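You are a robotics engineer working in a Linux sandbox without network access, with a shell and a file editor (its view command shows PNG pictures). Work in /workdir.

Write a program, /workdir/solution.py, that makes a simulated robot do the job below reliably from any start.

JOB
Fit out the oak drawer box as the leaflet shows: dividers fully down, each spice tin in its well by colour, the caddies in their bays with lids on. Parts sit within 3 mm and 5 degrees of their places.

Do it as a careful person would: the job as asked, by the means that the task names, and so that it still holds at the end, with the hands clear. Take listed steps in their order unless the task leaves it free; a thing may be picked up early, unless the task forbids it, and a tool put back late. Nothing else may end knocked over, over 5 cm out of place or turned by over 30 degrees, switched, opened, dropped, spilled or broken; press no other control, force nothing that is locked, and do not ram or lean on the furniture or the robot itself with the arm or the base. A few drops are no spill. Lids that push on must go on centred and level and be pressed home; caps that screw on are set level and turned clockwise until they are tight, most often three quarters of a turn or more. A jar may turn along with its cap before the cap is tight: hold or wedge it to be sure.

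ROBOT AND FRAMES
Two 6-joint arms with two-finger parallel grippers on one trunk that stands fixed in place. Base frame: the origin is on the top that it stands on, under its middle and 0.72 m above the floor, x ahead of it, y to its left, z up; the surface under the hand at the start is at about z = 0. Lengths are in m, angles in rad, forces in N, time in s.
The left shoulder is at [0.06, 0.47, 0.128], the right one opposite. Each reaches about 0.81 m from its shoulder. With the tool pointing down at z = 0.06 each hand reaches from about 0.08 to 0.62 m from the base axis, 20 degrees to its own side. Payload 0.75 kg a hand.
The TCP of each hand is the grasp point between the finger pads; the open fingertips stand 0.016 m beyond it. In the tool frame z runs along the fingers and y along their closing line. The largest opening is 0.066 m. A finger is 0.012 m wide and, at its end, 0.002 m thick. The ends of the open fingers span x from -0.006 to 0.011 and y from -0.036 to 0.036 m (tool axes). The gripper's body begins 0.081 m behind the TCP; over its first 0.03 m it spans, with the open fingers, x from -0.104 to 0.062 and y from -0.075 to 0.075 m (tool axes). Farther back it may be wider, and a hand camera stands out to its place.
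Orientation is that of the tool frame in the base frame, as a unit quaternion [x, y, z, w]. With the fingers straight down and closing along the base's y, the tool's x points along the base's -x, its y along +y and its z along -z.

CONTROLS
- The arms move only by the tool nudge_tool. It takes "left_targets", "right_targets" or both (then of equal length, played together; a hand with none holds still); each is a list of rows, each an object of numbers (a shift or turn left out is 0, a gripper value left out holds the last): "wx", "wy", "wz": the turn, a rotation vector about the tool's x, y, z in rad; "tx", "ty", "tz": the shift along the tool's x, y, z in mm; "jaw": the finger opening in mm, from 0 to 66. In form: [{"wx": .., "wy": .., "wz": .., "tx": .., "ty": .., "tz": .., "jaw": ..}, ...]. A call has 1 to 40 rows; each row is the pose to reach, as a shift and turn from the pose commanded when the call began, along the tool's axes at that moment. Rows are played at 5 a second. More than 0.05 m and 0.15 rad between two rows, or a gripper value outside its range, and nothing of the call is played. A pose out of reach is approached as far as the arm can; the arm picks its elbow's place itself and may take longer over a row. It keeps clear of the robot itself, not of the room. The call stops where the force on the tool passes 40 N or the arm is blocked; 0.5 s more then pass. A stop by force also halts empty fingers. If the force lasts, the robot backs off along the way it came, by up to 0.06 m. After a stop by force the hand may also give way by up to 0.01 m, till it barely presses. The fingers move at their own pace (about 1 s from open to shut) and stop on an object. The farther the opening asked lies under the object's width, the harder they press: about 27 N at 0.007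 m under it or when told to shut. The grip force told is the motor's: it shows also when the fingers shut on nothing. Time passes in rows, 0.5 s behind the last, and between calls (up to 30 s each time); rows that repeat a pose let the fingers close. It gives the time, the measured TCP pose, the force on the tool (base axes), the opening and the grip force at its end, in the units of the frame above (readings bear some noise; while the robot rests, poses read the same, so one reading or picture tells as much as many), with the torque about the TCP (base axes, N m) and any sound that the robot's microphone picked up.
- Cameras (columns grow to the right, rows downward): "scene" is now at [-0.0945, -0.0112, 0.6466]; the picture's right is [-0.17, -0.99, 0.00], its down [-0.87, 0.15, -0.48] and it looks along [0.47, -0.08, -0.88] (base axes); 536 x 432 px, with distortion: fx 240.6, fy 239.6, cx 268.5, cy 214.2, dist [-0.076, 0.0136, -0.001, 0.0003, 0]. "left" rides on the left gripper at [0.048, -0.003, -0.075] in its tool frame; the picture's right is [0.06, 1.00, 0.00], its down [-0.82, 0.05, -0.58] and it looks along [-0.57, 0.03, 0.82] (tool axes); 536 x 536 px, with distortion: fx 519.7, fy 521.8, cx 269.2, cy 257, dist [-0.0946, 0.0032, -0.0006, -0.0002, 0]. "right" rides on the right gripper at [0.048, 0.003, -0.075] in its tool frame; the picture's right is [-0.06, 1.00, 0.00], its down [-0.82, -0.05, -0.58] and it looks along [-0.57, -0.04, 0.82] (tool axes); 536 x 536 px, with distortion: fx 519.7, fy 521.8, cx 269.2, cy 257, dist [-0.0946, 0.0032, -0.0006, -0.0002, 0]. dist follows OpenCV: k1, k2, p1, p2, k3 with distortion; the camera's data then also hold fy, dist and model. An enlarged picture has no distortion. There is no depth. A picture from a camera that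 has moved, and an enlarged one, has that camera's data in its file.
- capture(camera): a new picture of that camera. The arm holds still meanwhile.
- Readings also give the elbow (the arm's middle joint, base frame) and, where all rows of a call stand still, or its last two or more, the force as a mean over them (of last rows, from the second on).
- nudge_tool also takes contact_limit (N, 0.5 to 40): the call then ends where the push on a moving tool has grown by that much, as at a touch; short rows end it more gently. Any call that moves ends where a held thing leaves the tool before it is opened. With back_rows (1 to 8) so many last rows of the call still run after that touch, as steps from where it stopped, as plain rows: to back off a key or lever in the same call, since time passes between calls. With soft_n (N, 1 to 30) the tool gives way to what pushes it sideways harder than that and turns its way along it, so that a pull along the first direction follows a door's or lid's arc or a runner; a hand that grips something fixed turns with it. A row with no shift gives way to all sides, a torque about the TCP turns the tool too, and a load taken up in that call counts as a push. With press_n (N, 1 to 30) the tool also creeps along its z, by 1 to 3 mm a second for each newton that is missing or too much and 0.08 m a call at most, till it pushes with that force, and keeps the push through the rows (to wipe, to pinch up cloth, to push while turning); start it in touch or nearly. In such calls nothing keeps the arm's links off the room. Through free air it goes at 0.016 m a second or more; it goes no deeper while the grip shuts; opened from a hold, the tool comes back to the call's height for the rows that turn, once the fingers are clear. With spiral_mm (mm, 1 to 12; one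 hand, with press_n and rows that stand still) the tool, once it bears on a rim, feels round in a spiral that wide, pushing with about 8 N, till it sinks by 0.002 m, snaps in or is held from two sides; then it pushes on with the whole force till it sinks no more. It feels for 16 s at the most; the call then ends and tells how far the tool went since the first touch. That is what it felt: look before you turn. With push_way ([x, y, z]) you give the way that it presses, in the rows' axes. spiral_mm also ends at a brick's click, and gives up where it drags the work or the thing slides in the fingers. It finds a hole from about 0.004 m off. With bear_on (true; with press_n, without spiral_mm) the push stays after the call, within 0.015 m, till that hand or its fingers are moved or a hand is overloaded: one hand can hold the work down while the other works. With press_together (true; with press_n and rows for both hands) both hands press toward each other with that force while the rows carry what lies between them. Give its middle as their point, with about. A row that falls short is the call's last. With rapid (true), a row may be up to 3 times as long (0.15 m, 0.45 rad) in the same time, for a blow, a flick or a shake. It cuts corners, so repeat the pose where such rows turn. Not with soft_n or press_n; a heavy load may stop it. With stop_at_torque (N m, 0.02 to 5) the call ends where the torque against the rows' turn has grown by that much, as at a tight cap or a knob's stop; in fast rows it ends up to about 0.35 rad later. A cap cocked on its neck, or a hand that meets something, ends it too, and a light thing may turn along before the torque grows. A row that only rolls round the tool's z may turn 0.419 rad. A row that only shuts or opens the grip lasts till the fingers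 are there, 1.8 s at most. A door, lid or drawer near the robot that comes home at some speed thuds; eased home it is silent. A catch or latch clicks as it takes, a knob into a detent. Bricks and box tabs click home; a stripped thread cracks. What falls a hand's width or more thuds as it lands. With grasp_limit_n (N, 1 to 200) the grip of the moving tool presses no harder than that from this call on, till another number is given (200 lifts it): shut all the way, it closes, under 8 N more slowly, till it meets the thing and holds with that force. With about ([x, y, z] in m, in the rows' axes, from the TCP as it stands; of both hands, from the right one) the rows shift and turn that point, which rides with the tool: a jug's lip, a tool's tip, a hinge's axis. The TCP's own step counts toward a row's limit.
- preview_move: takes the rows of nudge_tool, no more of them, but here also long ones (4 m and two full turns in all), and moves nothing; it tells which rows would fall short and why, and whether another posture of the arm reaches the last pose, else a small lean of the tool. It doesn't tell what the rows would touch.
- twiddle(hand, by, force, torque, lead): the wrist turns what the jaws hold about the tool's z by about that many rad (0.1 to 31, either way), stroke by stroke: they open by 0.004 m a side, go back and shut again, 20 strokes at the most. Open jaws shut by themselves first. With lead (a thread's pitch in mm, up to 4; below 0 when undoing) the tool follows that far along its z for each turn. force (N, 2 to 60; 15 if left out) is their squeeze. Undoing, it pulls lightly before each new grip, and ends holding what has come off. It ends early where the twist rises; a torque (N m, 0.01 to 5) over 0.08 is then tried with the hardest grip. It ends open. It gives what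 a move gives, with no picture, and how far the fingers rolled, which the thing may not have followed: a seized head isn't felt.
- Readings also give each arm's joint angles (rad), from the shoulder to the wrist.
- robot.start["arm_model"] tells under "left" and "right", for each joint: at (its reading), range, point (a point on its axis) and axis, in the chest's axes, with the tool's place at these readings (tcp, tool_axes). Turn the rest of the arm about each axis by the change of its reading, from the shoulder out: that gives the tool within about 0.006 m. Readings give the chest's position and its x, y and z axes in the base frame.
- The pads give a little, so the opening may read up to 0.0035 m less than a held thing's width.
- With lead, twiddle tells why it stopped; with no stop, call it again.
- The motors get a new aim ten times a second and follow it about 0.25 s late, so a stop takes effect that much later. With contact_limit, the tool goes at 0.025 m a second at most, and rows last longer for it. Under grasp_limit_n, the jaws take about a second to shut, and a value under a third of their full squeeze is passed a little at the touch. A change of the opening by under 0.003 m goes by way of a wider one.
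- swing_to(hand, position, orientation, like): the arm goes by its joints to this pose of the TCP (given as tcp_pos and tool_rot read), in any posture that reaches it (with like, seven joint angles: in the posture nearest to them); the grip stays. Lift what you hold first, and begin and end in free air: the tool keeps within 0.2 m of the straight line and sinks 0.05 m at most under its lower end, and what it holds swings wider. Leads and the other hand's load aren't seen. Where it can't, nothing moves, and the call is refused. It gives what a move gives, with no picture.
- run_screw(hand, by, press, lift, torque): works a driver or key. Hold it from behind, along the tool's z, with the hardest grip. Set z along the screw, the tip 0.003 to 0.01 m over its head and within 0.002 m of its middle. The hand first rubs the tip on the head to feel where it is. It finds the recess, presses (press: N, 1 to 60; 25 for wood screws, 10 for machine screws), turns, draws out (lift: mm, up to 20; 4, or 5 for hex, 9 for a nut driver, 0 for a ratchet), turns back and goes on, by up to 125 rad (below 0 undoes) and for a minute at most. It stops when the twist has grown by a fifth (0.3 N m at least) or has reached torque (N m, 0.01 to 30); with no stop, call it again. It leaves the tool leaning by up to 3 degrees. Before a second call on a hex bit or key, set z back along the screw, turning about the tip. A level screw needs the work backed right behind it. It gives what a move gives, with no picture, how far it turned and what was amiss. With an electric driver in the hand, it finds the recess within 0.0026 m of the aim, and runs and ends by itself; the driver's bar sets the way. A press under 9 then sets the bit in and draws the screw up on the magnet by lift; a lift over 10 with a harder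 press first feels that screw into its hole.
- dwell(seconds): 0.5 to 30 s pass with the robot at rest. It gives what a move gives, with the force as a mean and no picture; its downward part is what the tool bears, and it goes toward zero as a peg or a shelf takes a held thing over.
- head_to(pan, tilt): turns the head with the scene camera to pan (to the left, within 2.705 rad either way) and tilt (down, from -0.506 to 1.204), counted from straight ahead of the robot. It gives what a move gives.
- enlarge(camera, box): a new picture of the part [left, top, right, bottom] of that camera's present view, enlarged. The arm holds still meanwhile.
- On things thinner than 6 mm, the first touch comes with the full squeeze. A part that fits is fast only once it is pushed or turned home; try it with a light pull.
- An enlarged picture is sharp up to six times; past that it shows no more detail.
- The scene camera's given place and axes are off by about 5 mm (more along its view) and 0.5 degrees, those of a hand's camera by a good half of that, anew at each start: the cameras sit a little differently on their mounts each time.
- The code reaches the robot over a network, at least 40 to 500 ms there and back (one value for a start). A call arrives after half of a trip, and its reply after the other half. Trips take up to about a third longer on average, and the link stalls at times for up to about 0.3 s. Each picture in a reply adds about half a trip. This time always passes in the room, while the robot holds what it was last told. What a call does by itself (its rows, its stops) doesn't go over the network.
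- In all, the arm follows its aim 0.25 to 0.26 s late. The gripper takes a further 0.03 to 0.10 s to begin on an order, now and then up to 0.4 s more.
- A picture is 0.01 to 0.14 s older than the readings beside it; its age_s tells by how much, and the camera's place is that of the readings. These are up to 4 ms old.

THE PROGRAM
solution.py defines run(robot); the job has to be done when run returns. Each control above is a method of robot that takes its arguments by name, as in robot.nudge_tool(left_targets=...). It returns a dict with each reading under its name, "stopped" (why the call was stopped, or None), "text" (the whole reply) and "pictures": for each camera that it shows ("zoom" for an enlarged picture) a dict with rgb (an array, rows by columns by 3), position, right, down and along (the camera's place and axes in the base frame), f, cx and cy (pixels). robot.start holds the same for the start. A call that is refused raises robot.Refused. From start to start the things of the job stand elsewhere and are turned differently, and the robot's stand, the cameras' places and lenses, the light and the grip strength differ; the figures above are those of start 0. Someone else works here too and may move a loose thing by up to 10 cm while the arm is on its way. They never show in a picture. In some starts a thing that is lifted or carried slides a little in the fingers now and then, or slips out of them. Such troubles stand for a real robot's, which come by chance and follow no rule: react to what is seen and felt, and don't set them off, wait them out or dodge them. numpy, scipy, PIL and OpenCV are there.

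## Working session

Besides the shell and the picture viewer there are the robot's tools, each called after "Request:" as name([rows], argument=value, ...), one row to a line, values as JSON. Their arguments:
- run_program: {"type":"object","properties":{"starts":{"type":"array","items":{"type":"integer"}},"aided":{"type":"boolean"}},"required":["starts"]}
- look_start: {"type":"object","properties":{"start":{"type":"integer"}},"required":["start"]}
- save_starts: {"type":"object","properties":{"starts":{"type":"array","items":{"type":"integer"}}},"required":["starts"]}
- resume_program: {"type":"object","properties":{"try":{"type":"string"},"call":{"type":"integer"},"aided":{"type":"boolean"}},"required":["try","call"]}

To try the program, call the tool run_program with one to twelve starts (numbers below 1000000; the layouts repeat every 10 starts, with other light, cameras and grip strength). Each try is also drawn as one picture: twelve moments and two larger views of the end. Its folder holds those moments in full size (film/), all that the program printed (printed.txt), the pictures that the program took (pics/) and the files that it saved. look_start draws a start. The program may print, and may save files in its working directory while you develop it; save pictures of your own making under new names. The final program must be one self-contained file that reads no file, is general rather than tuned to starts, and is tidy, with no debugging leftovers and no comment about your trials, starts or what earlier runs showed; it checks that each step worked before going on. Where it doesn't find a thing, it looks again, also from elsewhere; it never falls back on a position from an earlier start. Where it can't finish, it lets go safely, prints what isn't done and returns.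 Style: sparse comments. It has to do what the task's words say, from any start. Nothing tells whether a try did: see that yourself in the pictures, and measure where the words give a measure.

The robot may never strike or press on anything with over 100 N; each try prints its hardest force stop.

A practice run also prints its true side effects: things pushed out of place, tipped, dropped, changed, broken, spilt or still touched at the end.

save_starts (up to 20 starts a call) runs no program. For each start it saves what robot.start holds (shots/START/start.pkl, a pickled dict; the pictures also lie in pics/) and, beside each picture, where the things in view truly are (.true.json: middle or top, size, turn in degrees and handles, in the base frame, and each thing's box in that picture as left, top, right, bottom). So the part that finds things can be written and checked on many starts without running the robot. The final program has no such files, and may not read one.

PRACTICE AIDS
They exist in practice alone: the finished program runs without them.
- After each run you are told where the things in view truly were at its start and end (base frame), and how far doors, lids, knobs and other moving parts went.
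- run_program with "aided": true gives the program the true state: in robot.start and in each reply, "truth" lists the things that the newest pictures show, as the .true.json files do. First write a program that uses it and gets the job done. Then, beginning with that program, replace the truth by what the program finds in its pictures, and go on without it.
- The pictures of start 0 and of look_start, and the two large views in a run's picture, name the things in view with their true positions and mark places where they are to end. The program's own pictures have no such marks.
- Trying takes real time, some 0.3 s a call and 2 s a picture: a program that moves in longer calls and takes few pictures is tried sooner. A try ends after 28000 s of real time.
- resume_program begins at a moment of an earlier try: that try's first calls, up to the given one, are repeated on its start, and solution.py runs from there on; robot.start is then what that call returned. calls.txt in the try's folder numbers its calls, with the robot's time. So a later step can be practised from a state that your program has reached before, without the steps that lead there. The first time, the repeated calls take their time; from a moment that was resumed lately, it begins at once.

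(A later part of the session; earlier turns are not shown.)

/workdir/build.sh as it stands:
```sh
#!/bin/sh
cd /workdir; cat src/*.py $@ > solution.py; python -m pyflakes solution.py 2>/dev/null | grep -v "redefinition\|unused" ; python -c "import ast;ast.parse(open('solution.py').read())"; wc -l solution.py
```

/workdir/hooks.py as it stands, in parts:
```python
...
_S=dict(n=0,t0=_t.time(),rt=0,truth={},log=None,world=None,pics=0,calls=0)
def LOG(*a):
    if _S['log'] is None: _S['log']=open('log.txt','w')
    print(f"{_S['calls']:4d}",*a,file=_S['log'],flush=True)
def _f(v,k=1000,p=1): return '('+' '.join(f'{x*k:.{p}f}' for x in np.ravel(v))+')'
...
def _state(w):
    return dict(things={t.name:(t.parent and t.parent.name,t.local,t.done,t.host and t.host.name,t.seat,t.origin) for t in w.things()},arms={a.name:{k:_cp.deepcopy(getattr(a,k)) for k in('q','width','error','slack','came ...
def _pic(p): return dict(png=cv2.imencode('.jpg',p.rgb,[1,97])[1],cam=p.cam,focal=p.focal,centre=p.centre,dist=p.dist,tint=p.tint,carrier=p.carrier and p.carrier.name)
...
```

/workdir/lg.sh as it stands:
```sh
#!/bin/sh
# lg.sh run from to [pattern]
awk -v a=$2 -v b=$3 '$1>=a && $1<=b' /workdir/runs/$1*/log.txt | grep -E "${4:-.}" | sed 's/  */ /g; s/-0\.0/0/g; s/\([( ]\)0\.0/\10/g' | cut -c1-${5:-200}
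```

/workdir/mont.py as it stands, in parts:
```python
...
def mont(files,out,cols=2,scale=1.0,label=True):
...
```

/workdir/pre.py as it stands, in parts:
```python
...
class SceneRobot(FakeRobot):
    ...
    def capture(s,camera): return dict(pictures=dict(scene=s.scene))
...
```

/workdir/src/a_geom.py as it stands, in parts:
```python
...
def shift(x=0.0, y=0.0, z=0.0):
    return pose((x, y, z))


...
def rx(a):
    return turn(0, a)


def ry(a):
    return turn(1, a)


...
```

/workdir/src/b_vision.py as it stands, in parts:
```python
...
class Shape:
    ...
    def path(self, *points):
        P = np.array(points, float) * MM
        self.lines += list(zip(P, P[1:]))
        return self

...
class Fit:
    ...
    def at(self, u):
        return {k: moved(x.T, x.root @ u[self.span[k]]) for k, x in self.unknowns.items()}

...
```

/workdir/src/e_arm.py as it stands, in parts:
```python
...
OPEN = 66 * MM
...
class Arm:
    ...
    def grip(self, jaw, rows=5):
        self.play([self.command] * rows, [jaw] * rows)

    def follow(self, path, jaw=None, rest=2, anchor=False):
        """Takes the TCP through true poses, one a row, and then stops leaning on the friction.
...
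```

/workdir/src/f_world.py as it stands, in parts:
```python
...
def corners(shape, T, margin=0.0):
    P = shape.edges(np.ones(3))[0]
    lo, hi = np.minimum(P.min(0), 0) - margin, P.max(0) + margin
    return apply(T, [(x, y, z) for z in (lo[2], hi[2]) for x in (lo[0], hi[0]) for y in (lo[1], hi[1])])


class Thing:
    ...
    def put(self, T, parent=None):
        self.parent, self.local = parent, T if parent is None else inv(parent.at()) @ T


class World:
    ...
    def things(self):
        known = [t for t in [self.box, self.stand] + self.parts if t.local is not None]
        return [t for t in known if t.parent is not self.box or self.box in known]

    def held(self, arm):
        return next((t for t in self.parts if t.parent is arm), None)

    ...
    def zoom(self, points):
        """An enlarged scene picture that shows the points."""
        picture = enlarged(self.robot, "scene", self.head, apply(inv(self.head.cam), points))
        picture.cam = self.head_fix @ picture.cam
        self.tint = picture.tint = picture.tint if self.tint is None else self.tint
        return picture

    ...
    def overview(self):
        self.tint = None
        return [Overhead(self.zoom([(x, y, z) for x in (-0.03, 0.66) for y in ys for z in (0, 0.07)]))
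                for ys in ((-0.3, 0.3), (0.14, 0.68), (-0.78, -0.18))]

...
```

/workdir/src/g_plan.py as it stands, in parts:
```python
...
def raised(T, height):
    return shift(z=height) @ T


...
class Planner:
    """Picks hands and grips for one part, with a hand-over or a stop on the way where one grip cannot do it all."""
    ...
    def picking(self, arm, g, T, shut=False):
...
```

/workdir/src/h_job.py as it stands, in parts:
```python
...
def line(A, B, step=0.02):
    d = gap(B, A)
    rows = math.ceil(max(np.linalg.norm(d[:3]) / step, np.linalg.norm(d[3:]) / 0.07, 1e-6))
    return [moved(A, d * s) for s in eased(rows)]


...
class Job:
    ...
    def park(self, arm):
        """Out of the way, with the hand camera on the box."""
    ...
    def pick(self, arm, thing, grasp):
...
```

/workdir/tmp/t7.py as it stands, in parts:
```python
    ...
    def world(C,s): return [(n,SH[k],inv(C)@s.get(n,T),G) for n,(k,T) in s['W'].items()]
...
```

```bash
cd /workdir; cat src/b_vision.py src/d_find.py
```

```text
# ---------------------------------------------------------------- pictures and shapes

class Picture:
    """The carrier is the arm that the camera rides on; the tint is the worktop's colour."""

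    def __init__(self, data, carrier=None):
        self.rgb = np.ascontiguousarray(data["rgb"], np.uint8)
        self.height, self.width = self.rgb.shape[:2]
        u, _, v = np.linalg.svd(np.c_[data["right"], data["down"], data["along"]])
        self.cam = pose(data["position"], u @ v)
        self.focal = np.array([data["f"], data.get("fy", data["f"])], float)
        self.centre = np.array([data["cx"], data["cy"]], float) - 0.5
        self.dist = np.asarray(data.get("dist", np.zeros(5)), float)
        self.log = np.log(cv2.GaussianBlur(self.rgb.astype(np.float32), (0, 0), 0.7) + 14)
        self.carrier, self.tint = carrier, np.median(self.log[::3, ::3].reshape(-1, 3), 0)

    def project(self, P):
        """Pixels of points in the camera's frame; points it cannot see land far outside."""
        z = np.maximum(P[..., 2], 1e-3)
        x, y = P[..., 0] / z, P[..., 1] / z
        if self.dist.any():
            k1, k2, p1, p2, _ = self.dist
            x, y = np.clip(x, -9, 9), np.clip(y, -9, 9)
            r = np.minimum(x * x + y * y, 3.0)
            k = 1 + r * (k1 + k2 * r)
            x, y = x * k + 2 * p1 * x * y + p2 * (r + 2 * x * x), y * k + p1 * (r + 2 * y * y) + 2 * p2 * x * y
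        return np.stack([x, y], -1) * self.focal + self.centre

    def rays(self, uv):
        K = np.array([[self.focal[0], 0, self.centre[0]], [0, self.focal[1], self.centre[1]], [0, 0, 1]])
        xy = cv2.undistortPoints(np.asarray(uv, float).reshape(-1, 1, 2), K, self.dist)[:, 0]
        return np.c_[xy, np.ones(len(xy))]

    def inside(self, uv, margin=4):
        return ((uv[..., 0] > margin) & (uv[..., 0] < self.width - 1 - margin)
                & (uv[..., 1] > margin) & (uv[..., 1] < self.height - 1 - margin))


def enlarged(robot, camera, wide, points):
    """A new picture of the part of a camera's wide view that holds the points (camera's frame)."""
    uv = wide.project(points)
    frame = np.array([wide.width, wide.height], float)
    size = frame * np.clip((np.ptp(uv, axis=0) / frame).max(), 1 / 6, 0.98)
    low = np.clip((uv.min(0) + uv.max(0) - size) / 2, 0, frame - size - 1e-3)
    return Picture(robot.enlarge(camera=camera, box=np.r_[low, low + size].tolist())["pictures"]["zoom"], wide.carrier)


def sample(image, uv):
    uv = np.asarray(uv, np.float32)
    flat = uv.reshape(-1, 2)
    grid = np.zeros((-(-len(flat) // 1000) * 1000 or 1000, 2), np.float32)
    grid[:len(flat)] = np.clip(flat, -1e4, 1e4)
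    out = cv2.remap(image, grid.reshape(-1, 1000, 2), None, cv2.INTER_LINEAR, borderMode=cv2.BORDER_REPLICATE)
    return out.reshape((-1,) + image.shape[2:])[:len(flat)].reshape(uv.shape[:-1] + image.shape[2:])


class Shape:
    """Solid blocks, wedges and upright rods, and the edges that a camera sees on them. Built in mm."""

    def __init__(self):
        self.blocks, self.wedges, self.rods, self.holes = [], [], [], []
        self.lines, self.rings = [], []
        self._dense = None

    def block(self, x, y, z, edges=False):
        self.blocks.append(np.array([sorted(x), sorted(y), sorted(z)], float).T * MM)
        if edges:
            self.frame(x, y, z[0]).frame(x, y, z[1]).posts(x, y, z)
        return self

    def wedge(self, corners):
        self.wedges.append(np.unique(ConvexHull(np.array(corners, float) * MM).equations.round(6), axis=0))
        return self

    def rod(self, r, z):
        self.rods.append(np.array([r, z[0], z[1]]) * MM)
        return self

    def hole(self, y, r):
        self.holes.append(np.array([y, r]) * MM)
        return self

    def path(self, *points):
        P = np.array(points, float) * MM
        self.lines += list(zip(P, P[1:]))
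        return self

    def frame(self, x, y, z):
        return self.path(*[(x[i], y[j], z) for i, j in ((0, 0), (1, 0), (1, 1), (0, 1), (0, 0))])

    def posts(self, xs, ys, z):
        for x in xs:
            for y in ys:
                self.path((x, y, z[0]), (x, y, z[1]))
        return self

    def ring(self, r, z, y=0.0):
        self.rings.append(np.array([r, y, z]) * MM)
        return self

    def edges(self, eye):
        """Points about 1 mm apart on all edges, their directions, and their edge number plus fraction."""
        if self._dense is None:
            parts = [self._line(a, b) for a, b in self.lines]
            for r, y, z in self.rings:
                t = np.arange(0.5, round(2 * math.pi * r / MM)) / round(2 * math.pi * r / MM)
                c, s = np.cos(2 * math.pi * t), np.sin(2 * math.pi * t)
                parts.append(np.c_[r * c, y + r * s, z + 0 * t, -s, c, 0 * t, t])
            self._dense = parts
        parts = list(self._dense)
        for r, z0, z1 in self.rods:
            spread = math.acos(min(1.0, r / max(math.hypot(eye[0], eye[1]), 1e-9)))
            for a in math.atan2(eye[1], eye[0]) + np.array([-spread, spread]):
                x, y = r * math.cos(a), r * math.sin(a)
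                parts.append(self._line(np.array([x, y, z0]), np.array([x, y, z1])))
        E = np.concatenate(parts)
        return E[:, :3], E[:, 3:6], E[:, 6] + np.repeat(np.arange(len(parts)), [len(p) for p in parts])

    @staticmethod
    def _line(a, b):
        length = np.linalg.norm(b - a)
        n = max(1, round(length / MM))
        t = np.arange(0.5, n) / n
        return np.c_[a + t[:, None] * (b - a), np.tile((b - a) / length, (n, 1)), t]

    def hides(self, eye, P, grow=-0.15 * MM):
        """Which of the sight lines from eye to the points pass through the solid."""
        d = P - eye
        d = np.where(np.abs(d) < 1e-9, 1e-9, d)
        hidden = np.zeros(len(P), bool)
        for lo, hi in self.blocks:
            a, b = (lo - grow - eye) / d, (hi + grow - eye) / d
            t0, t1 = np.maximum(np.minimum(a, b).max(1), 0), np.minimum(np.maximum(a, b).min(1), 1)
            hit = t0 < t1
            for y, r in self.holes:
                ends = [np.hypot(eye[0] + t * d[:, 0], eye[1] + t * d[:, 1] - y) for t in (t0, t1)]
                hit &= np.maximum(*ends) > r - grow
            hidden |= hit
        for planes in self.wedges:
            rate = d @ planes[:, :3].T + 1e-12
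            t = (grow - planes[:, 3] - planes[:, :3] @ eye) / rate
            hidden |= np.where(rate < 0, t, 0).max(1, initial=0) < np.where(rate > 0, t, 1).min(1, initial=1)
        for r, z0, z1 in self.rods:
            a, b = (z0 - grow - eye[2]) / d[:, 2], (z1 + grow - eye[2]) / d[:, 2]
            t0, t1 = np.maximum(np.minimum(a, b), 0), np.minimum(np.maximum(a, b), 1)
            t = np.clip(-(d[:, :2] @ eye[:2]) / (d[:, :2] ** 2).sum(1), t0, t1)
            hidden |= (t0 < t1) & (np.hypot(eye[0] + t * d[:, 0], eye[1] + t * d[:, 1]) < r + grow)
        return hidden

    def distance(self, P):
        """Distance of points from the solid, below zero inside it."""
        out = np.full(len(P), 9.0)
        for lo, hi in self.blocks:
            e = np.maximum(lo - P, P - hi)
            d = np.linalg.norm(np.maximum(e, 0), axis=1) + np.minimum(e.max(1), 0)
            for y, r in self.holes:
                d = np.maximum(d, r - np.hypot(P[:, 0], P[:, 1] - y))
            out = np.minimum(out, d)
        for planes in self.wedges:
            out = np.minimum(out, (P @ planes[:, :3].T + planes[:, 3]).max(1))
        for r, z0, z1 in self.rods:
            e = np.c_[np.hypot(P[:, 0], P[:, 1]) - r, np.maximum(z0 - P[:, 2], P[:, 2] - z1)]
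            out = np.minimum(out, np.linalg.norm(np.maximum(e, 0), axis=1) + np.minimum(e.max(1), 0))
        return out


def unhidden(P, solids):
    """Which points of the camera's frame lie behind none of the (shape, pose, growth) solids."""
    free = np.ones(len(P), bool)
    for shape, T, grow in solids:
        back = inv(T)
        free[free] = ~shape.hides(back[:3, 3], apply(back, P[free]), grow)
    return free


def visible_edges(picture, shape, T, solids, spacing):
    """Edge points of a shape at pose T in the camera's frame, about `spacing` pixels apart."""
    P, along, tag = shape.edges(inv(T)[:3, 3])
    C = apply(T, P)
    uv = picture.project(C)
    keep = np.flatnonzero(picture.inside(uv) & (C[:, 2] > 0.02))
    step = picture.project(apply(T, P[keep] + along[keep] * MM)) - uv[keep]
    length = np.maximum(np.linalg.norm(step, axis=1), 1e-9)
    pick = np.flatnonzero(np.diff(np.floor(np.cumsum(length) / spacing + 0.5), prepend=0) > 0)
    pick = pick[unhidden(C[keep[pick]], solids)]
    return P[keep[pick]], uv[keep[pick]], step[pick] / length[pick, None], tag[keep[pick]]


def edge_table(picture, uv, tangent, reach):
    """For each point and each pixel across its edge: where the nearest picture edge is, and how plain."""
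    normal = np.c_[-tangent[:, 1], tangent[:, 0]]
    s = np.arange(-reach - 3, reach + 4)
    line = uv[:, None] + normal[:, None] * s[None, :, None]
    strips = [sample(picture.log, line + tangent[:, None] * k) for k in (-4.5, -2.7, -0.9, 0.9, 2.7, 4.5)]
    a, b = [(p[:, 2:] - p[:, :-2]) / 3 for p in (sum(strips[:3]), sum(strips[3:]))]
    a, b = [g + 1.5 * (g - g.mean(-1, keepdims=True)) for g in (a, b)]
    g = np.sqrt(np.maximum((a * b).mean(-1), 0)) * picture.inside(line[:, 1:-1], 2)
    left, mid, right = g[:, :-2], g[:, 1:-1], g[:, 2:]
    floor = max(0.012, 2.0 * float(np.median(np.sqrt(((a - b) ** 2).mean(-1)))) / 2)
    nearby = cv2.dilate(mid, np.ones((1, 7), np.uint8))
    peak = (mid > left) & (mid >= right) & (mid > floor) & (mid > 0.35 * nearby)
    at = s[2:-2] + 0.5 * (left - right) / np.minimum(left - 2 * mid + right, -1e-9)
    plain = peak * (mid - floor) / (np.abs(mid - floor) + 0.05)
    n = peak.shape[1]
    index = np.arange(n)
    before = np.maximum.accumulate(np.where(peak, index, -9 * n), 1)
    after = np.minimum.accumulate(np.where(peak, index, 9 * n)[:, ::-1], 1)[:, ::-1]
    rows = np.arange(len(uv))[:, None]
    pull = [plain[rows, np.clip(k, 0, n - 1)] * (np.abs(k) < n) / (1.0 + (index - k) ** 2) for k in (before, after)]
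    near = np.clip(np.where(pull[0] >= pull[1], before, after), 0, n - 1)
    return normal, np.where(peak, at, 0)[rows, near], plain[rows, near]


class Unknown:
    """A pose with a Gaussian prior on the d of moved(): six deviations or a covariance."""

    def __init__(self, T, spread):
        self.T = T
        spread = np.asarray(spread, float)
        w, V = np.linalg.eigh(spread if spread.ndim == 2 else np.diag(spread ** 2))
        self.root = V[:, w > 1e-13] * np.sqrt(w[w > 1e-13])


class Fit:
    """Finds the unknown poses that lay the shapes' edges on the pictures' edges.

    views holds (picture, layout); layout(poses) gives for every solid in the picture
    (name, shape, pose in the camera's frame, growth). Solids without a name only hide others.
    """

    POINT_WEIGHT = 0.5

    def __init__(self, unknowns, views):
        self.unknowns, self.views = unknowns, views
        ends = np.cumsum([0] + [x.root.shape[1] for x in unknowns.values()])
        self.span = {k: slice(a, b) for k, a, b in zip(unknowns, ends, ends[1:])}
        self.size = ends[-1]
        self.rng = np.random.default_rng(0)

    def at(self, u):
        return {k: moved(x.T, x.root @ u[self.span[k]]) for k, x in self.unknowns.items()}

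    def linearise(self, u, spacing, reach=None):
        """Edge points at u, how they move across their edges with u, and the picture edges near them."""
        step = 1e-3
        states = [self.at(u)] + [self.at(u + step * e) for e in np.eye(self.size)]
        groups = []
        for number, (picture, layout) in enumerate(self.views):
            layouts = [layout(s) for s in states]
            solids = [item[1:] for item in layouts[0]]
            found = []
            for i, (name, shape, T, _) in enumerate(layouts[0]):
                if name is None or all(np.array_equal(other[i][2], T) for other in layouts[1:]):
                    continue
                P, uv, tangent, tag = visible_edges(picture, shape, T, solids, spacing)
                if len(P):
                    flow = np.stack([picture.project(apply(other[i][2], P)) - uv for other in layouts[1:]], 1)
                    J = (flow[..., 1] * tangent[:, :1] - flow[..., 0] * tangent[:, 1:]) / step
                    found.append((uv, tangent, J, np.full(len(P), name, object), tag, np.full(len(P), number)))
            if found:
                groups.append((picture, [np.concatenate(x) for x in zip(*found)]))
        if not groups:
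            return False
        self.uv, _, self.J, self.names, self.tags, self.view = [
            np.concatenate(x) for x in zip(*[g[1] for g in groups])]
        self.reach = reach or int(np.clip(3 * np.percentile(np.linalg.norm(self.J, axis=1), 90), 8, 110))
        self.normal, self.edge_at, self.plain = [
            np.concatenate(x) for x in zip(*[edge_table(p, g[0], g[1], self.reach) for p, g in groups])]
        self.origin = u
        return True

    def match(self, U, width):
        d = (U - self.origin) @ self.J.T
        k = np.clip(np.rint(d).astype(int) + self.reach + 1, 0, self.edge_at.shape[1] - 1)
        k += np.arange(len(self.J)) * self.edge_at.shape[1]
        miss = self.edge_at.ravel()[k] - d
        return miss, self.plain.ravel()[k], 1 / (1 + (miss / width) ** 2)

    def descend(self, U, widths):
        pairs = (self.J[:, :, None] * self.J[:, None, :]).reshape(len(self.J), -1)
        for width in widths:
            miss, plain, close = self.match(U, width)
            w = 2 * self.POINT_WEIGHT * plain * close ** 2 / width ** 2
            self.curvature = (w @ pairs).reshape(-1, self.size, self.size) + np.eye(self.size)
            U = U + np.linalg.solve(self.curvature, ((w * miss) @ self.J - U)[..., None])[..., 0]
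        _, plain, close = self.match(U, widths[-1])
        return U, self.POINT_WEIGHT * (plain * close).sum(1) - 0.5 * (U ** 2).sum(1)

    def search(self, around, scatter, count, keep):
        """The best distinct minima that are found from many random beginnings."""
        if not self.linearise(around, 12):
            return []
        U = around + self.rng.normal(size=(count * 8, self.size)) * scatter * self.rng.uniform(0.3, 1.3, (count * 8, 1))
        wide = max(2.5, self.reach / 12)
        _, plain, close = self.match(U, wide)
        U = np.r_[around[None], U[np.argsort(-(plain * close).sum(1))[:count]]]
        U, score = self.descend(U, np.geomspace(1.5 * wide, 1.5, 8))
        best = []
        for u in U[np.argsort(-score)]:
            if all(np.percentile(np.abs(self.J @ (u - b)), 95) > 3 for b in best):
                best.append(u)
                if len(best) == keep:
                    break
        return best

    def polish(self, u, widths):
        if not self.linearise(u, 8, 8):
            return u, -np.inf
        U, score = self.descend(u[None], widths)
        return U[0], score[0]

    def shake(self, u):
        """Looks for a better minimum along the directions that few edges pin down."""
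        if not self.linearise(u, 8, 16):
            return u
        self.descend(u[None], (1.2,))
        w, V = np.linalg.eigh(self.curvature[0])
        steps = [k * V[:, i] / math.sqrt(w[i]) for i in range(self.size) for k in (-2.5, -1.2, 1.2, 2.5) if w[i] < 6]
        steps += list(2 * (self.rng.normal(size=(40, self.size)) / np.sqrt(w)) @ V.T)
        U, score = self.descend(u + np.array([0 * u] + steps), (2.5, 2, 1.5, 1.2, 1.2))
        return U[score.argmax()]

    def solve(self, effort=1):
        """Sets poses, covariance and per-point agreement; False if nothing is in view."""
        seeds = [np.zeros(self.size)]
        if effort:
            seeds = self.search(seeds[0], 1.0, 60 * effort, 3)
        if effort > 1:
            seeds = [v for u in seeds for v in self.search(u, 0.5, 60, 2)]
        if not seeds:
            return False
        u = max((self.polish(u, (3, 2, 1.5, 1.2)) for u in seeds), key=lambda x: x[1])[0]
        self.u, self.score = self.polish(self.shake(u) if effort > 1 else u, (1.5, 1.2, 1.0, 1.0))
        if not np.isfinite(self.score):
            return False
        self.poses = self.at(self.u)
        cov = np.linalg.inv(self.curvature[0])
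        self.cov = {k: x.root @ cov[self.span[k], self.span[k]] @ x.root.T for k, x in self.unknowns.items()}
        miss, plain, close = [x[0] for x in self.match(self.u[None], 1.0)]
        self.agrees, self.merit = (np.abs(miss) < 1.6) & (plain > 0.1), plain * close
        return True

    def quality(self, name):
        """Mean plainness and closeness of a shape's edges."""
        return float(self.merit[self.names == name].sum() / max(1, (self.names == name).sum()))

    def support(self, name=None, view=None):
        """How many edge points should show, and the share of them that do."""
        pick = np.ones(len(self.J), bool)
        if name is not None:
            pick &= self.names == name
        if view is not None:
            pick &= self.view == view
        return int(pick.sum()), float(self.agrees[pick].mean()) if pick.any() else 0.0


# ---------------------------------------------------------------- finding things

CELL = 2 * MM
WORKTOP = np.array([[-0.08, -0.84], [0.76, 0.72]])


def likeness(log_rgb, colour):
    mean, spread = COLOURS[colour]
    c = np.stack([log_rgb[..., 0] - log_rgb[..., 1], log_rgb[..., 2] - log_rgb[..., 1], log_rgb.mean(-1)], -1)
    return np.exp(-0.5 * (((c - mean) / spread) ** 2).sum(-1))


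class Overhead:
    """A picture redrawn from straight above for any height, so that shapes can be slid over it."""

    WAYS, PAD = 12, 120

    def __init__(self, picture):
        self.picture, self.eye = picture, picture.cam[:3, 3]
        w, h = picture.width, picture.height
        rays = picture.rays([(0, 0), (w, 0), (0, h), (w, h), (w / 2, h / 2)]) @ picture.cam[:3, :3].T
        feet = self.eye[:2] + rays[:, :2] * self.eye[2] / np.maximum(-rays[:, 2:], 0.05)
        self.low, high = np.maximum(feet.min(0), WORKTOP[0]), np.minimum(feet.max(0), WORKTOP[1])
        self.middle = np.clip(feet[-1], self.low, high)
        self.grid = np.stack(np.meshgrid(*[np.arange(a, b, CELL) for a, b in zip(self.low, high)]), -1)
        self.layers = {}

    def colours(self, z):
        uv = self.picture.project(apply(inv(self.picture.cam), np.dstack([self.grid, np.full(self.grid.shape[:2], z)])))
        return sample(self.picture.log, uv) - self.picture.tint, self.picture.inside(uv)

    def layer(self, z):
        """For each direction, a padded map of how plain an edge runs that way."""
        if z not in self.layers:
            view, seen = self.colours(z)
            vivid = view + 1.5 * (view - view.mean(-1, keepdims=True))
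            gx, gy = [cv2.Sobel(vivid, cv2.CV_32F, i, 1 - i, scale=0.25) for i in (1, 0)]
            power = (gx * gx + gy * gy).mean(-1)
            plain = seen * power / (cv2.dilate(power, np.ones((3, 3), np.uint8)) + 0.08 ** 2)
            across = np.arctan2((2 * gx * gy).mean(-1), (gx * gx - gy * gy).mean(-1))
            maps = []
            for k in range(self.WAYS):
                m = (plain * np.maximum(-np.cos(across - 2 * math.pi * k / self.WAYS), 0) ** 3).astype(np.float32)
                maps.append(np.pad(0.3 * m + 0.7 * cv2.dilate(m, np.ones((3, 3), np.uint8)), self.PAD))
            self.layers[z] = maps
        return self.layers[z]

    def stamp(self, group):
        """Some visible level edge points of a group of (shape, pose), in order round it: height, cell, direction."""
        here = shift(*self.middle)
        found = []
        for shape, T in group:
            eye = apply(inv(here @ T), self.eye)
            P, along, _ = shape.edges(eye)
            keep = np.flatnonzero(np.abs(along @ T[2, :3]) < 0.5)[::1 + len(P) // 400]
            keep = keep[~shape.hides(eye, P[keep])]
            found.append(np.c_[apply(T, P[keep]), along[keep] @ T[:2, :3].T])
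        E = np.concatenate(found)
        heights, counts = np.unique(E[:, 2].round(3), return_counts=True)
        levels = heights[np.argsort(-counts)[:2]]
        E = E[np.argsort(np.arctan2(E[:, 1], E[:, 0]))][np.linspace(0, len(E) - 1, 80).astype(int)]
        z = levels[np.abs(E[:, 2:3] - levels).argmin(1)]
        sight = E[:, :3] + here[:3, 3] - self.eye
        cells = np.rint((E[:, :2] + sight[:, :2] * ((z - E[:, 2]) / sight[:, 2])[:, None]) / CELL).astype(int)
        ways = np.rint(np.arctan2(E[:, 4], E[:, 3]) / math.pi * self.WAYS).astype(int) % self.WAYS
        return z, np.clip(cells + self.PAD, 0, 2 * self.PAD), ways

    def candidates(self, group, colour, yaws, count, taken=()):
        """The likeliest poses of the group among the given turns and all shifts outside the taken outlines."""
        h, w = self.grid.shape[:2]
        scores = []
        for a in yaws:
            sides = np.zeros((5, h, w), np.float32)
            heights, cells, ways = self.stamp([(s, rz(a) @ T) for s, T in group])
            for i, (z, (x, y), way) in enumerate(zip(heights, cells, ways)):
                sides[i // 16] += self.layer(z)[way][y:y + h, x:x + w]
            scores.append((0.7 * sides.mean(0) + 0.3 * sides.min(0)) / 16)
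        scores = np.array(scores)
        tone = cv2.blur(likeness(self.colours(0.8 * heights.max())[0], colour), (17, 17))
        if colour == "oak":
            tone = cv2.dilate(tone, np.ones((21, 21), np.uint8))  # the hollow parts are dark inside
        best = np.ascontiguousarray(scores.max(0) * np.minimum(0.15 + tone, 0.6) / 0.6)
        for outline in taken:
            cv2.fillConvexPoly(best, cv2.convexHull(np.rint((outline - self.low) / CELL).astype(np.int32)), 0.0)
        out = []
        for _ in range(count):
            row, column = np.unravel_index(best.argmax(), best.shape)
            out.append((best[row, column], shift(*self.grid[row, column]) @ rz(yaws[scores[:, row, column].argmax()])))
            cv2.circle(best, (int(column), int(row)), 9, 0.0, -1)
        return out


def best_map(maps, T):
    return min(maps, key=lambda m: np.abs(m.picture.project(apply(inv(m.picture.cam), T[:3, 3]))
                                          / (m.picture.width, m.picture.height) - 0.5).max())


def colour_match(picture, shape, T, colour):
    """How much of the shape's visible area has the colour."""
    back = inv(picture.cam)
    outline = picture.project(apply(back @ T, shape.edges(apply(inv(T), picture.cam[:3, 3]))[0]))
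    lo, hi = outline.min(0), outline.max(0)
    uv = np.stack(np.meshgrid(np.linspace(lo[0], hi[0], 30), np.linspace(lo[1], hi[1], 30)), -1).reshape(-1, 2)
    uv = uv[picture.inside(uv)]
    if len(uv):
        far = picture.rays(uv) * 2
        uv = uv[~unhidden(far, [(shape, back @ T, -MM)])]
    return float(likeness(sample(picture.log, uv) - picture.tint, colour).mean()) if len(uv) > 10 else 0.0
```

```bash
cd /workdir; cat pre.py crop.py mont.py; ls runs/020_start50/pics | grep png | sed -n 1,24p | tr '\n' ' '; ./lg.sh 020_start50 200 330 'PLAN' 120
```

```text
import glob as _g
for _f in sorted(_g.glob('/workdir/src/*.py'))+['/workdir/dev.py']: exec(compile(open(_f).read(),_f,'exec'))
def kind_of(n): return {'oak drawer box':'box','dark grooved divider':'dark','twin slot divider':'twin','cross divider':'cross','dark spice rack':'rack','oak caddy':'caddy','caddy lid':'lid'}.get(n,'tin')
def tpose(t):
    k=kind_of(t['name']); T=shift(*t['centre'][:2],t['foot_top_z'][0])@rz(t['yaw']*DEG)
    return T@shift(0,-.0245) if k=='box' else T@rz(-math.pi/2) if k=='twin' else T
class FakeRobot: start=pickle.load(open('/workdir/shots/0/start.pkl','rb'))
def unpic(d,N={}):
    p=Picture(dict(rgb=cv2.imdecode(d['png'],1),position=d['cam'][:3,3],right=d['cam'][:3,0],down=d['cam'][:3,1],along=d['cam'][:3,2],f=d['focal'][0],fy=d['focal'][1],cx=d['centre'][0]+.5,cy=d['centre'][1]+.5,dist=d['dist']),N.get(d.get('carrier'))); p.tint=d.get('tint',p.tint); return p
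def replay(run,n):
    st,views,spreads,effort,truth=pickle.load(open(glob.glob(f'/workdir/runs/{run}/f{n:03d}.pkl')[0],'rb'))
    w=World(FakeRobot()); N={x.name:x for x in w.arms+[w.box,w.stand]+w.parts}; w.N=N; w.tint=st['tint']; w.truth=truth
    w.head=Picture(FakeRobot.start['pictures']['scene']); w.head.cam=st['head']
    for k,(p,l,d,h,s,o) in st['things'].items(): t=N[k]; t.parent=N.get(p); t.local=l; t.done=d; t.host=N.get(h); t.seat=s; t.origin=o
    for k,d in st['arms'].items(): N[k].__dict__.update(d)
    return w,[unpic(v,N) for v in views],{N[k]:s for k,s in spreads.items()},effort
from PIL import Image
def loadpic(f):
    d=json.load(open(f[:-4]+'.json')); d['rgb']=np.array(Image.open(f).convert('RGB')); return d
class SceneRobot(FakeRobot):
    """serves scene zooms by re-projecting the first pictures of a run"""
    def __init__(s,run,upto=12):
        fs=sorted(glob.glob(f'/workdir/runs/{run}/pics/0[0-3]*.png')); s.scene=loadpic([f for f in fs if 'scene' in f][1])
        stop=min([i for i,f in enumerate(fs) if i>2 and ('left' in f or 'right' in f)]+[99])
        s.z=[d for d in map(loadpic,[f for f in fs[:stop] if 'zoom' in f]) if np.allclose(d['position'],s.scene['position'],atol=.002)]
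    def head_to(s,**k): pass
    def capture(s,camera): return dict(pictures=dict(scene=s.scene))
    def enlarge(s,camera,box):
        W=Picture(s.scene); k=536/(box[2]-box[0]); c=W.rays([((box[0]+box[2])/2,(box[1]+box[3])/2)])[0]
        d=dict(s.scene); d.pop('dist',0); d.pop('fy',0); d['f']=f=W.focal[0]*k; d['cx']=268-c[0]*f; d['cy']=216-c[1]*f
        u,v=np.meshgrid(np.arange(536)+.5,np.arange(432)+.5); R=np.dstack([(u-d['cx'])/f,(v-d['cy'])/f,1+0*u]); im=np.zeros((432,536,3),np.uint8)
        for z in [s.scene]+sorted(s.z,key=lambda z:-abs(math.log(z['f']/f))):
            P=Picture(z); uv=P.project(R@(P.cam[:3,:3].T@W.cam[:3,:3]).T); m=P.inside(uv,0)
            if z is s.scene or m.mean()>.6: im[m]=sample(P.rgb,uv)[m]
        d['rgb']=im; return dict(pictures=dict(zoom=d))
def layout_truth(s):
    out=[]
    for f in glob.glob(f'/workdir/shots/{s%10}/pics/*true.json')+glob.glob(f'/workdir/shots/{s%10+10}/pics/*true.json'):
        for t in json.load(open(f))['things']:
            if all(np.linalg.norm(np.subtract(t['centre'],o['centre']))>.005 for o in out): out.append(t)
    return out
def survey_runs():
    d={}
    for r in sorted(glob.glob('/workdir/runs/*')):
        r=r.split('/')[-1]
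        if int(r[:3])>=7 and not 10<=int(r[:3])<=15: d[int(r.split('start')[1])]=r
    return d
from PIL import Image; import numpy as np,sys,glob
from mont import mont
# crop.py cols run:file:x0,y0,x1,y1 ...
def c(f,b,g=.75):
    im=Image.open(f).convert('RGB'); im=im.crop(b) if b else im; k=480/max(im.size)
    a=np.array(im.resize((int(im.width*k),int(im.height*k)),Image.BICUBIC)); return (255*(a/255)**g).astype(np.uint8)
ims=[]
for a in sys.argv[2:]:
    p=a.split(':'); f=(glob.glob(f'runs/{p[0]}/pics/{p[1]}*.png')+glob.glob(f'runs/{p[0]}/{p[1]}*g'))[0]
    ims.append(c(f,tuple(map(int,p[2].split(','))) if len(p)>2 else None))
mont(ims,'tmp/a.png',int(sys.argv[1]))
import sys
from PIL import Image, ImageDraw
def mont(files,out,cols=2,scale=1.0,label=True):
    ims=[Image.open(f).convert('RGB') if isinstance(f,str) else Image.fromarray(f) for f in files]
    w=int(max(i.width for i in ims)*scale); h=int(max(i.height for i in ims)*scale)
    rows=(len(ims)+cols-1)//cols
    W=Image.new('RGB',(w*cols,h*rows))
    for k,im in enumerate(ims):
        im=im.resize((int(im.width*scale),int(im.height*scale)),Image.LANCZOS)
        if label and isinstance(files[k],str): ImageDraw.Draw(im).text((3,3),files[k].split('/')[-1],fill=(255,255,0))
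        W.paste(im,((k%cols)*w,(k//cols)*h))
    W.save(out)
if __name__=='__main__':
    mont(sys.argv[4:],sys.argv[1],int(sys.argv[2]),float(sys.argv[3]))
000_left.png 000_right.png 000_scene.png 005_scene.png 006_zoom.png 007_zoom.png 008_zoom.png 009_zoom.png 010_zoom.png 011_zoom.png 012_zoom.png 013_zoom.png 015_zoom.png 016_zoom.png 017_zoom.png 018_zoom.png 019_zoom.png 020_zoom.png 022_zoom.png 023_zoom.png 027_left.png 031_left.png 034_left.png 041_right.png  210 PLAN rack R(0,0,6|-0) cost 0.9 0.1s real 433 robot 406
 241 PLAN black tin R(0,0,46|10) cost 1.7 2.5s real 481 robot 455
 265 PLAN white tin R(0,0,38|10) cost 1.3 2.1s real 518 robot 498
 290 PLAN green tin R(0,0,38|-10) cost 1.4 2.5s real 555 robot 544
 314 PLAN yellow tin R(0,0,38|-10) cost 1.3 2.1s real 592 robot 588
```

```bash
cd /workdir; python - <<'E'
from PIL import Image; import numpy as np,glob
from mont import mont
def c(f): im=Image.open(f).convert('RGB'); im=im.resize((300,int(300*im.height/im.width)),Image.LANCZOS); return (255*(np.array(im)/255)**.75).astype(np.uint8)
R='runs/020_start50/pics/'
fs=[R+f'0{n}_zoom.png' for n in (10,11,12,13,15)]
r=sorted(glob.glob(R+'*right.png')); print([x[-13:-10] for x in r])
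fs+=[f'runs/020_start59/pics/0{n}_zoom.png' for n in (10,11,12,13,14)]
import os
mont([c(f) for f in fs if os.path.exists(f)],'tmp/a.png',5)
E
```

```text
['000', '041', '045', '048', '071', '086', '091', '096', '208', '220', '228', '235', '249', '255', '265', '269', '282', '288', '294', '307', '315', '321', '334', '340', '346', '359', '365', '372', '384', '391', '397', '465', '472', '482', '515', '522', '533', '546', '552', '557', '571', '578', '583', '597', '606', '612']
```

View /workdir/tmp/a.png

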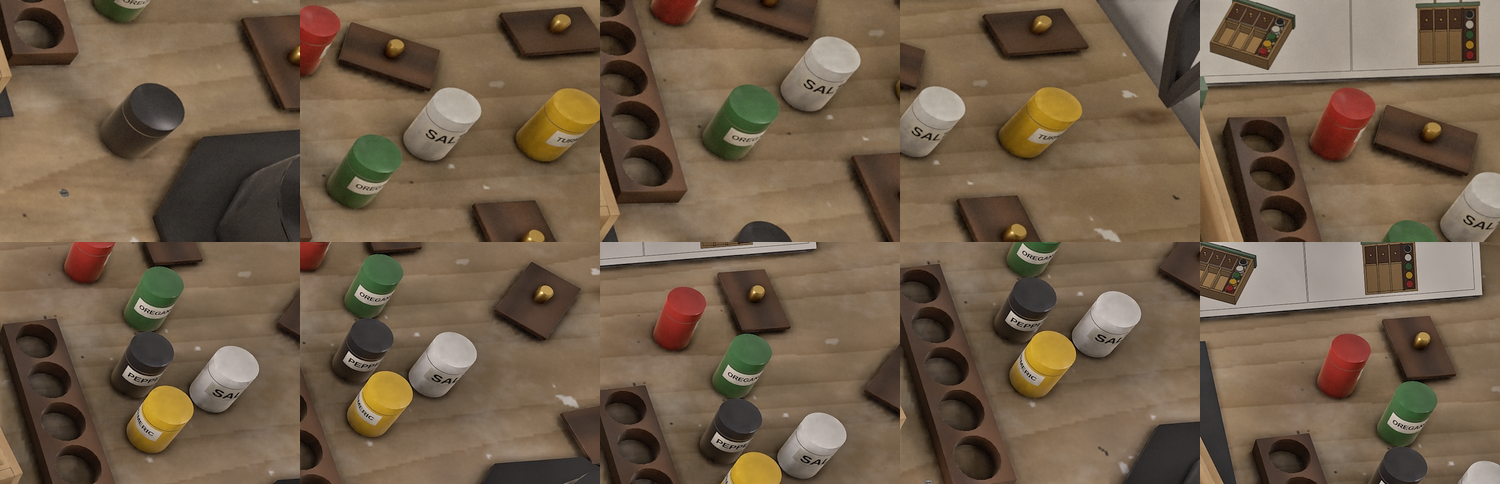

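```bash
cd /workdir; cp -r src tmp/src_v3; cat > drops.py <<'E'


# ======================= development: let parts go to collect pictures of fallen parts
def _collect(job):
    w=job.world; rng=np.random.default_rng(int(w.head.rgb.sum())%100000); k=0
    first=int(rng.integers(0,2))
    order=[w.dividers[0]]+[w.dividers[i] for i in (1,)]+w.caddies[:2]+[w.tins[i] for i in rng.permutation(5)[:3]]+[w.lids[0]]
    for thing in order:
        try:
            P=Planner(w,thing); T=thing.at()
            c,arm,g=min(((P.picking(a,g,T)+g.cost+(9 if thing.kind=='caddy' and g.width<.03 else 0),a,g) for a,g in P.holds),key=lambda x:x[0])
            if c>20: continue
            job.pick(arm,thing,g); A=arm.at()
            tilt={'tin':.55,'caddy':.6,'lid':.3}.get(thing.kind,0)
            B=raised(A,.07)
            if tilt: C=B@ry(rng.choice([-1,1])*tilt) if thing.kind=='tin' or rng.random()<.3 else B@rx(rng.choice([-1,1])*tilt)
            else: C=B@shift(y=rng.choice([-1,1])*rng.uniform(.001,.008))
            arm.follow(line(A,B,.012)+line(B,C))
            last=thing.at(); arm.grip(OPEN,3); thing.put(last); job.park(arm)
            thing.local=None
            maps=w.overview(); truth=list(_S['truth'])
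            area=corners(thing.shape,raised(last,-last[2,3]),.08)
            views=w.views(area); truth+=list(_S['truth']); job.world.robot.capture(camera='scene'); truth+=list(_S['truth'])
            known=[corners(x.shape,x.at()).mean(0) for x in w.things()]+_S.setdefault('gone',[])
            new=[t for t in truth if 'box' not in t['name'] and min(np.linalg.norm(c-t['centre']) for c in known)>.016 and ({'dark':'dark g','twin':'twin','cross':'cross','caddy':'oak caddy','lid':'lid'}.get(thing.kind,thing.colour)) in t['name']]
            close=[]
            if new:
                _S['gone'].append(np.array(new[0]['centre']))
                close=[w.zoom(np.array(new[0]['centre'])+np.array([[x,y,z] for x in(-1,1) for y in(-1,1) for z in(-.4,.4)])*(.14 if thing in w.dividers else .06))]
            k+=1
            _pk.dump(dict(state=_state(w),name=thing.name,last=last,maps=[_pic(m.picture) for m in maps],views=[_pic(v) for v in views],close=[_pic(v) for v in close],truth=new[:1],fix=w.head_fix),open(f'd{k}.pkl','wb'))
            LOG('DROP',k,thing.name,_f(T[:3,3],p=0),new and (_f(new[0]['centre'],p=0),_f(new[0]['foot_top_z'],p=0),new[0]['yaw']))
        except Trouble as e:
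            LOG('DROP failed',thing.name,e)
            for a in w.arms:
                if w.held(a): a.grip(OPEN,3); w.held(a).put(w.held(a).at())
                job.park(a)
    for t in w.parts: t.done=True
Job.fit_out=_collect
E
./build.sh hooks.py drops.py
```

```text
2088 solution.py
```

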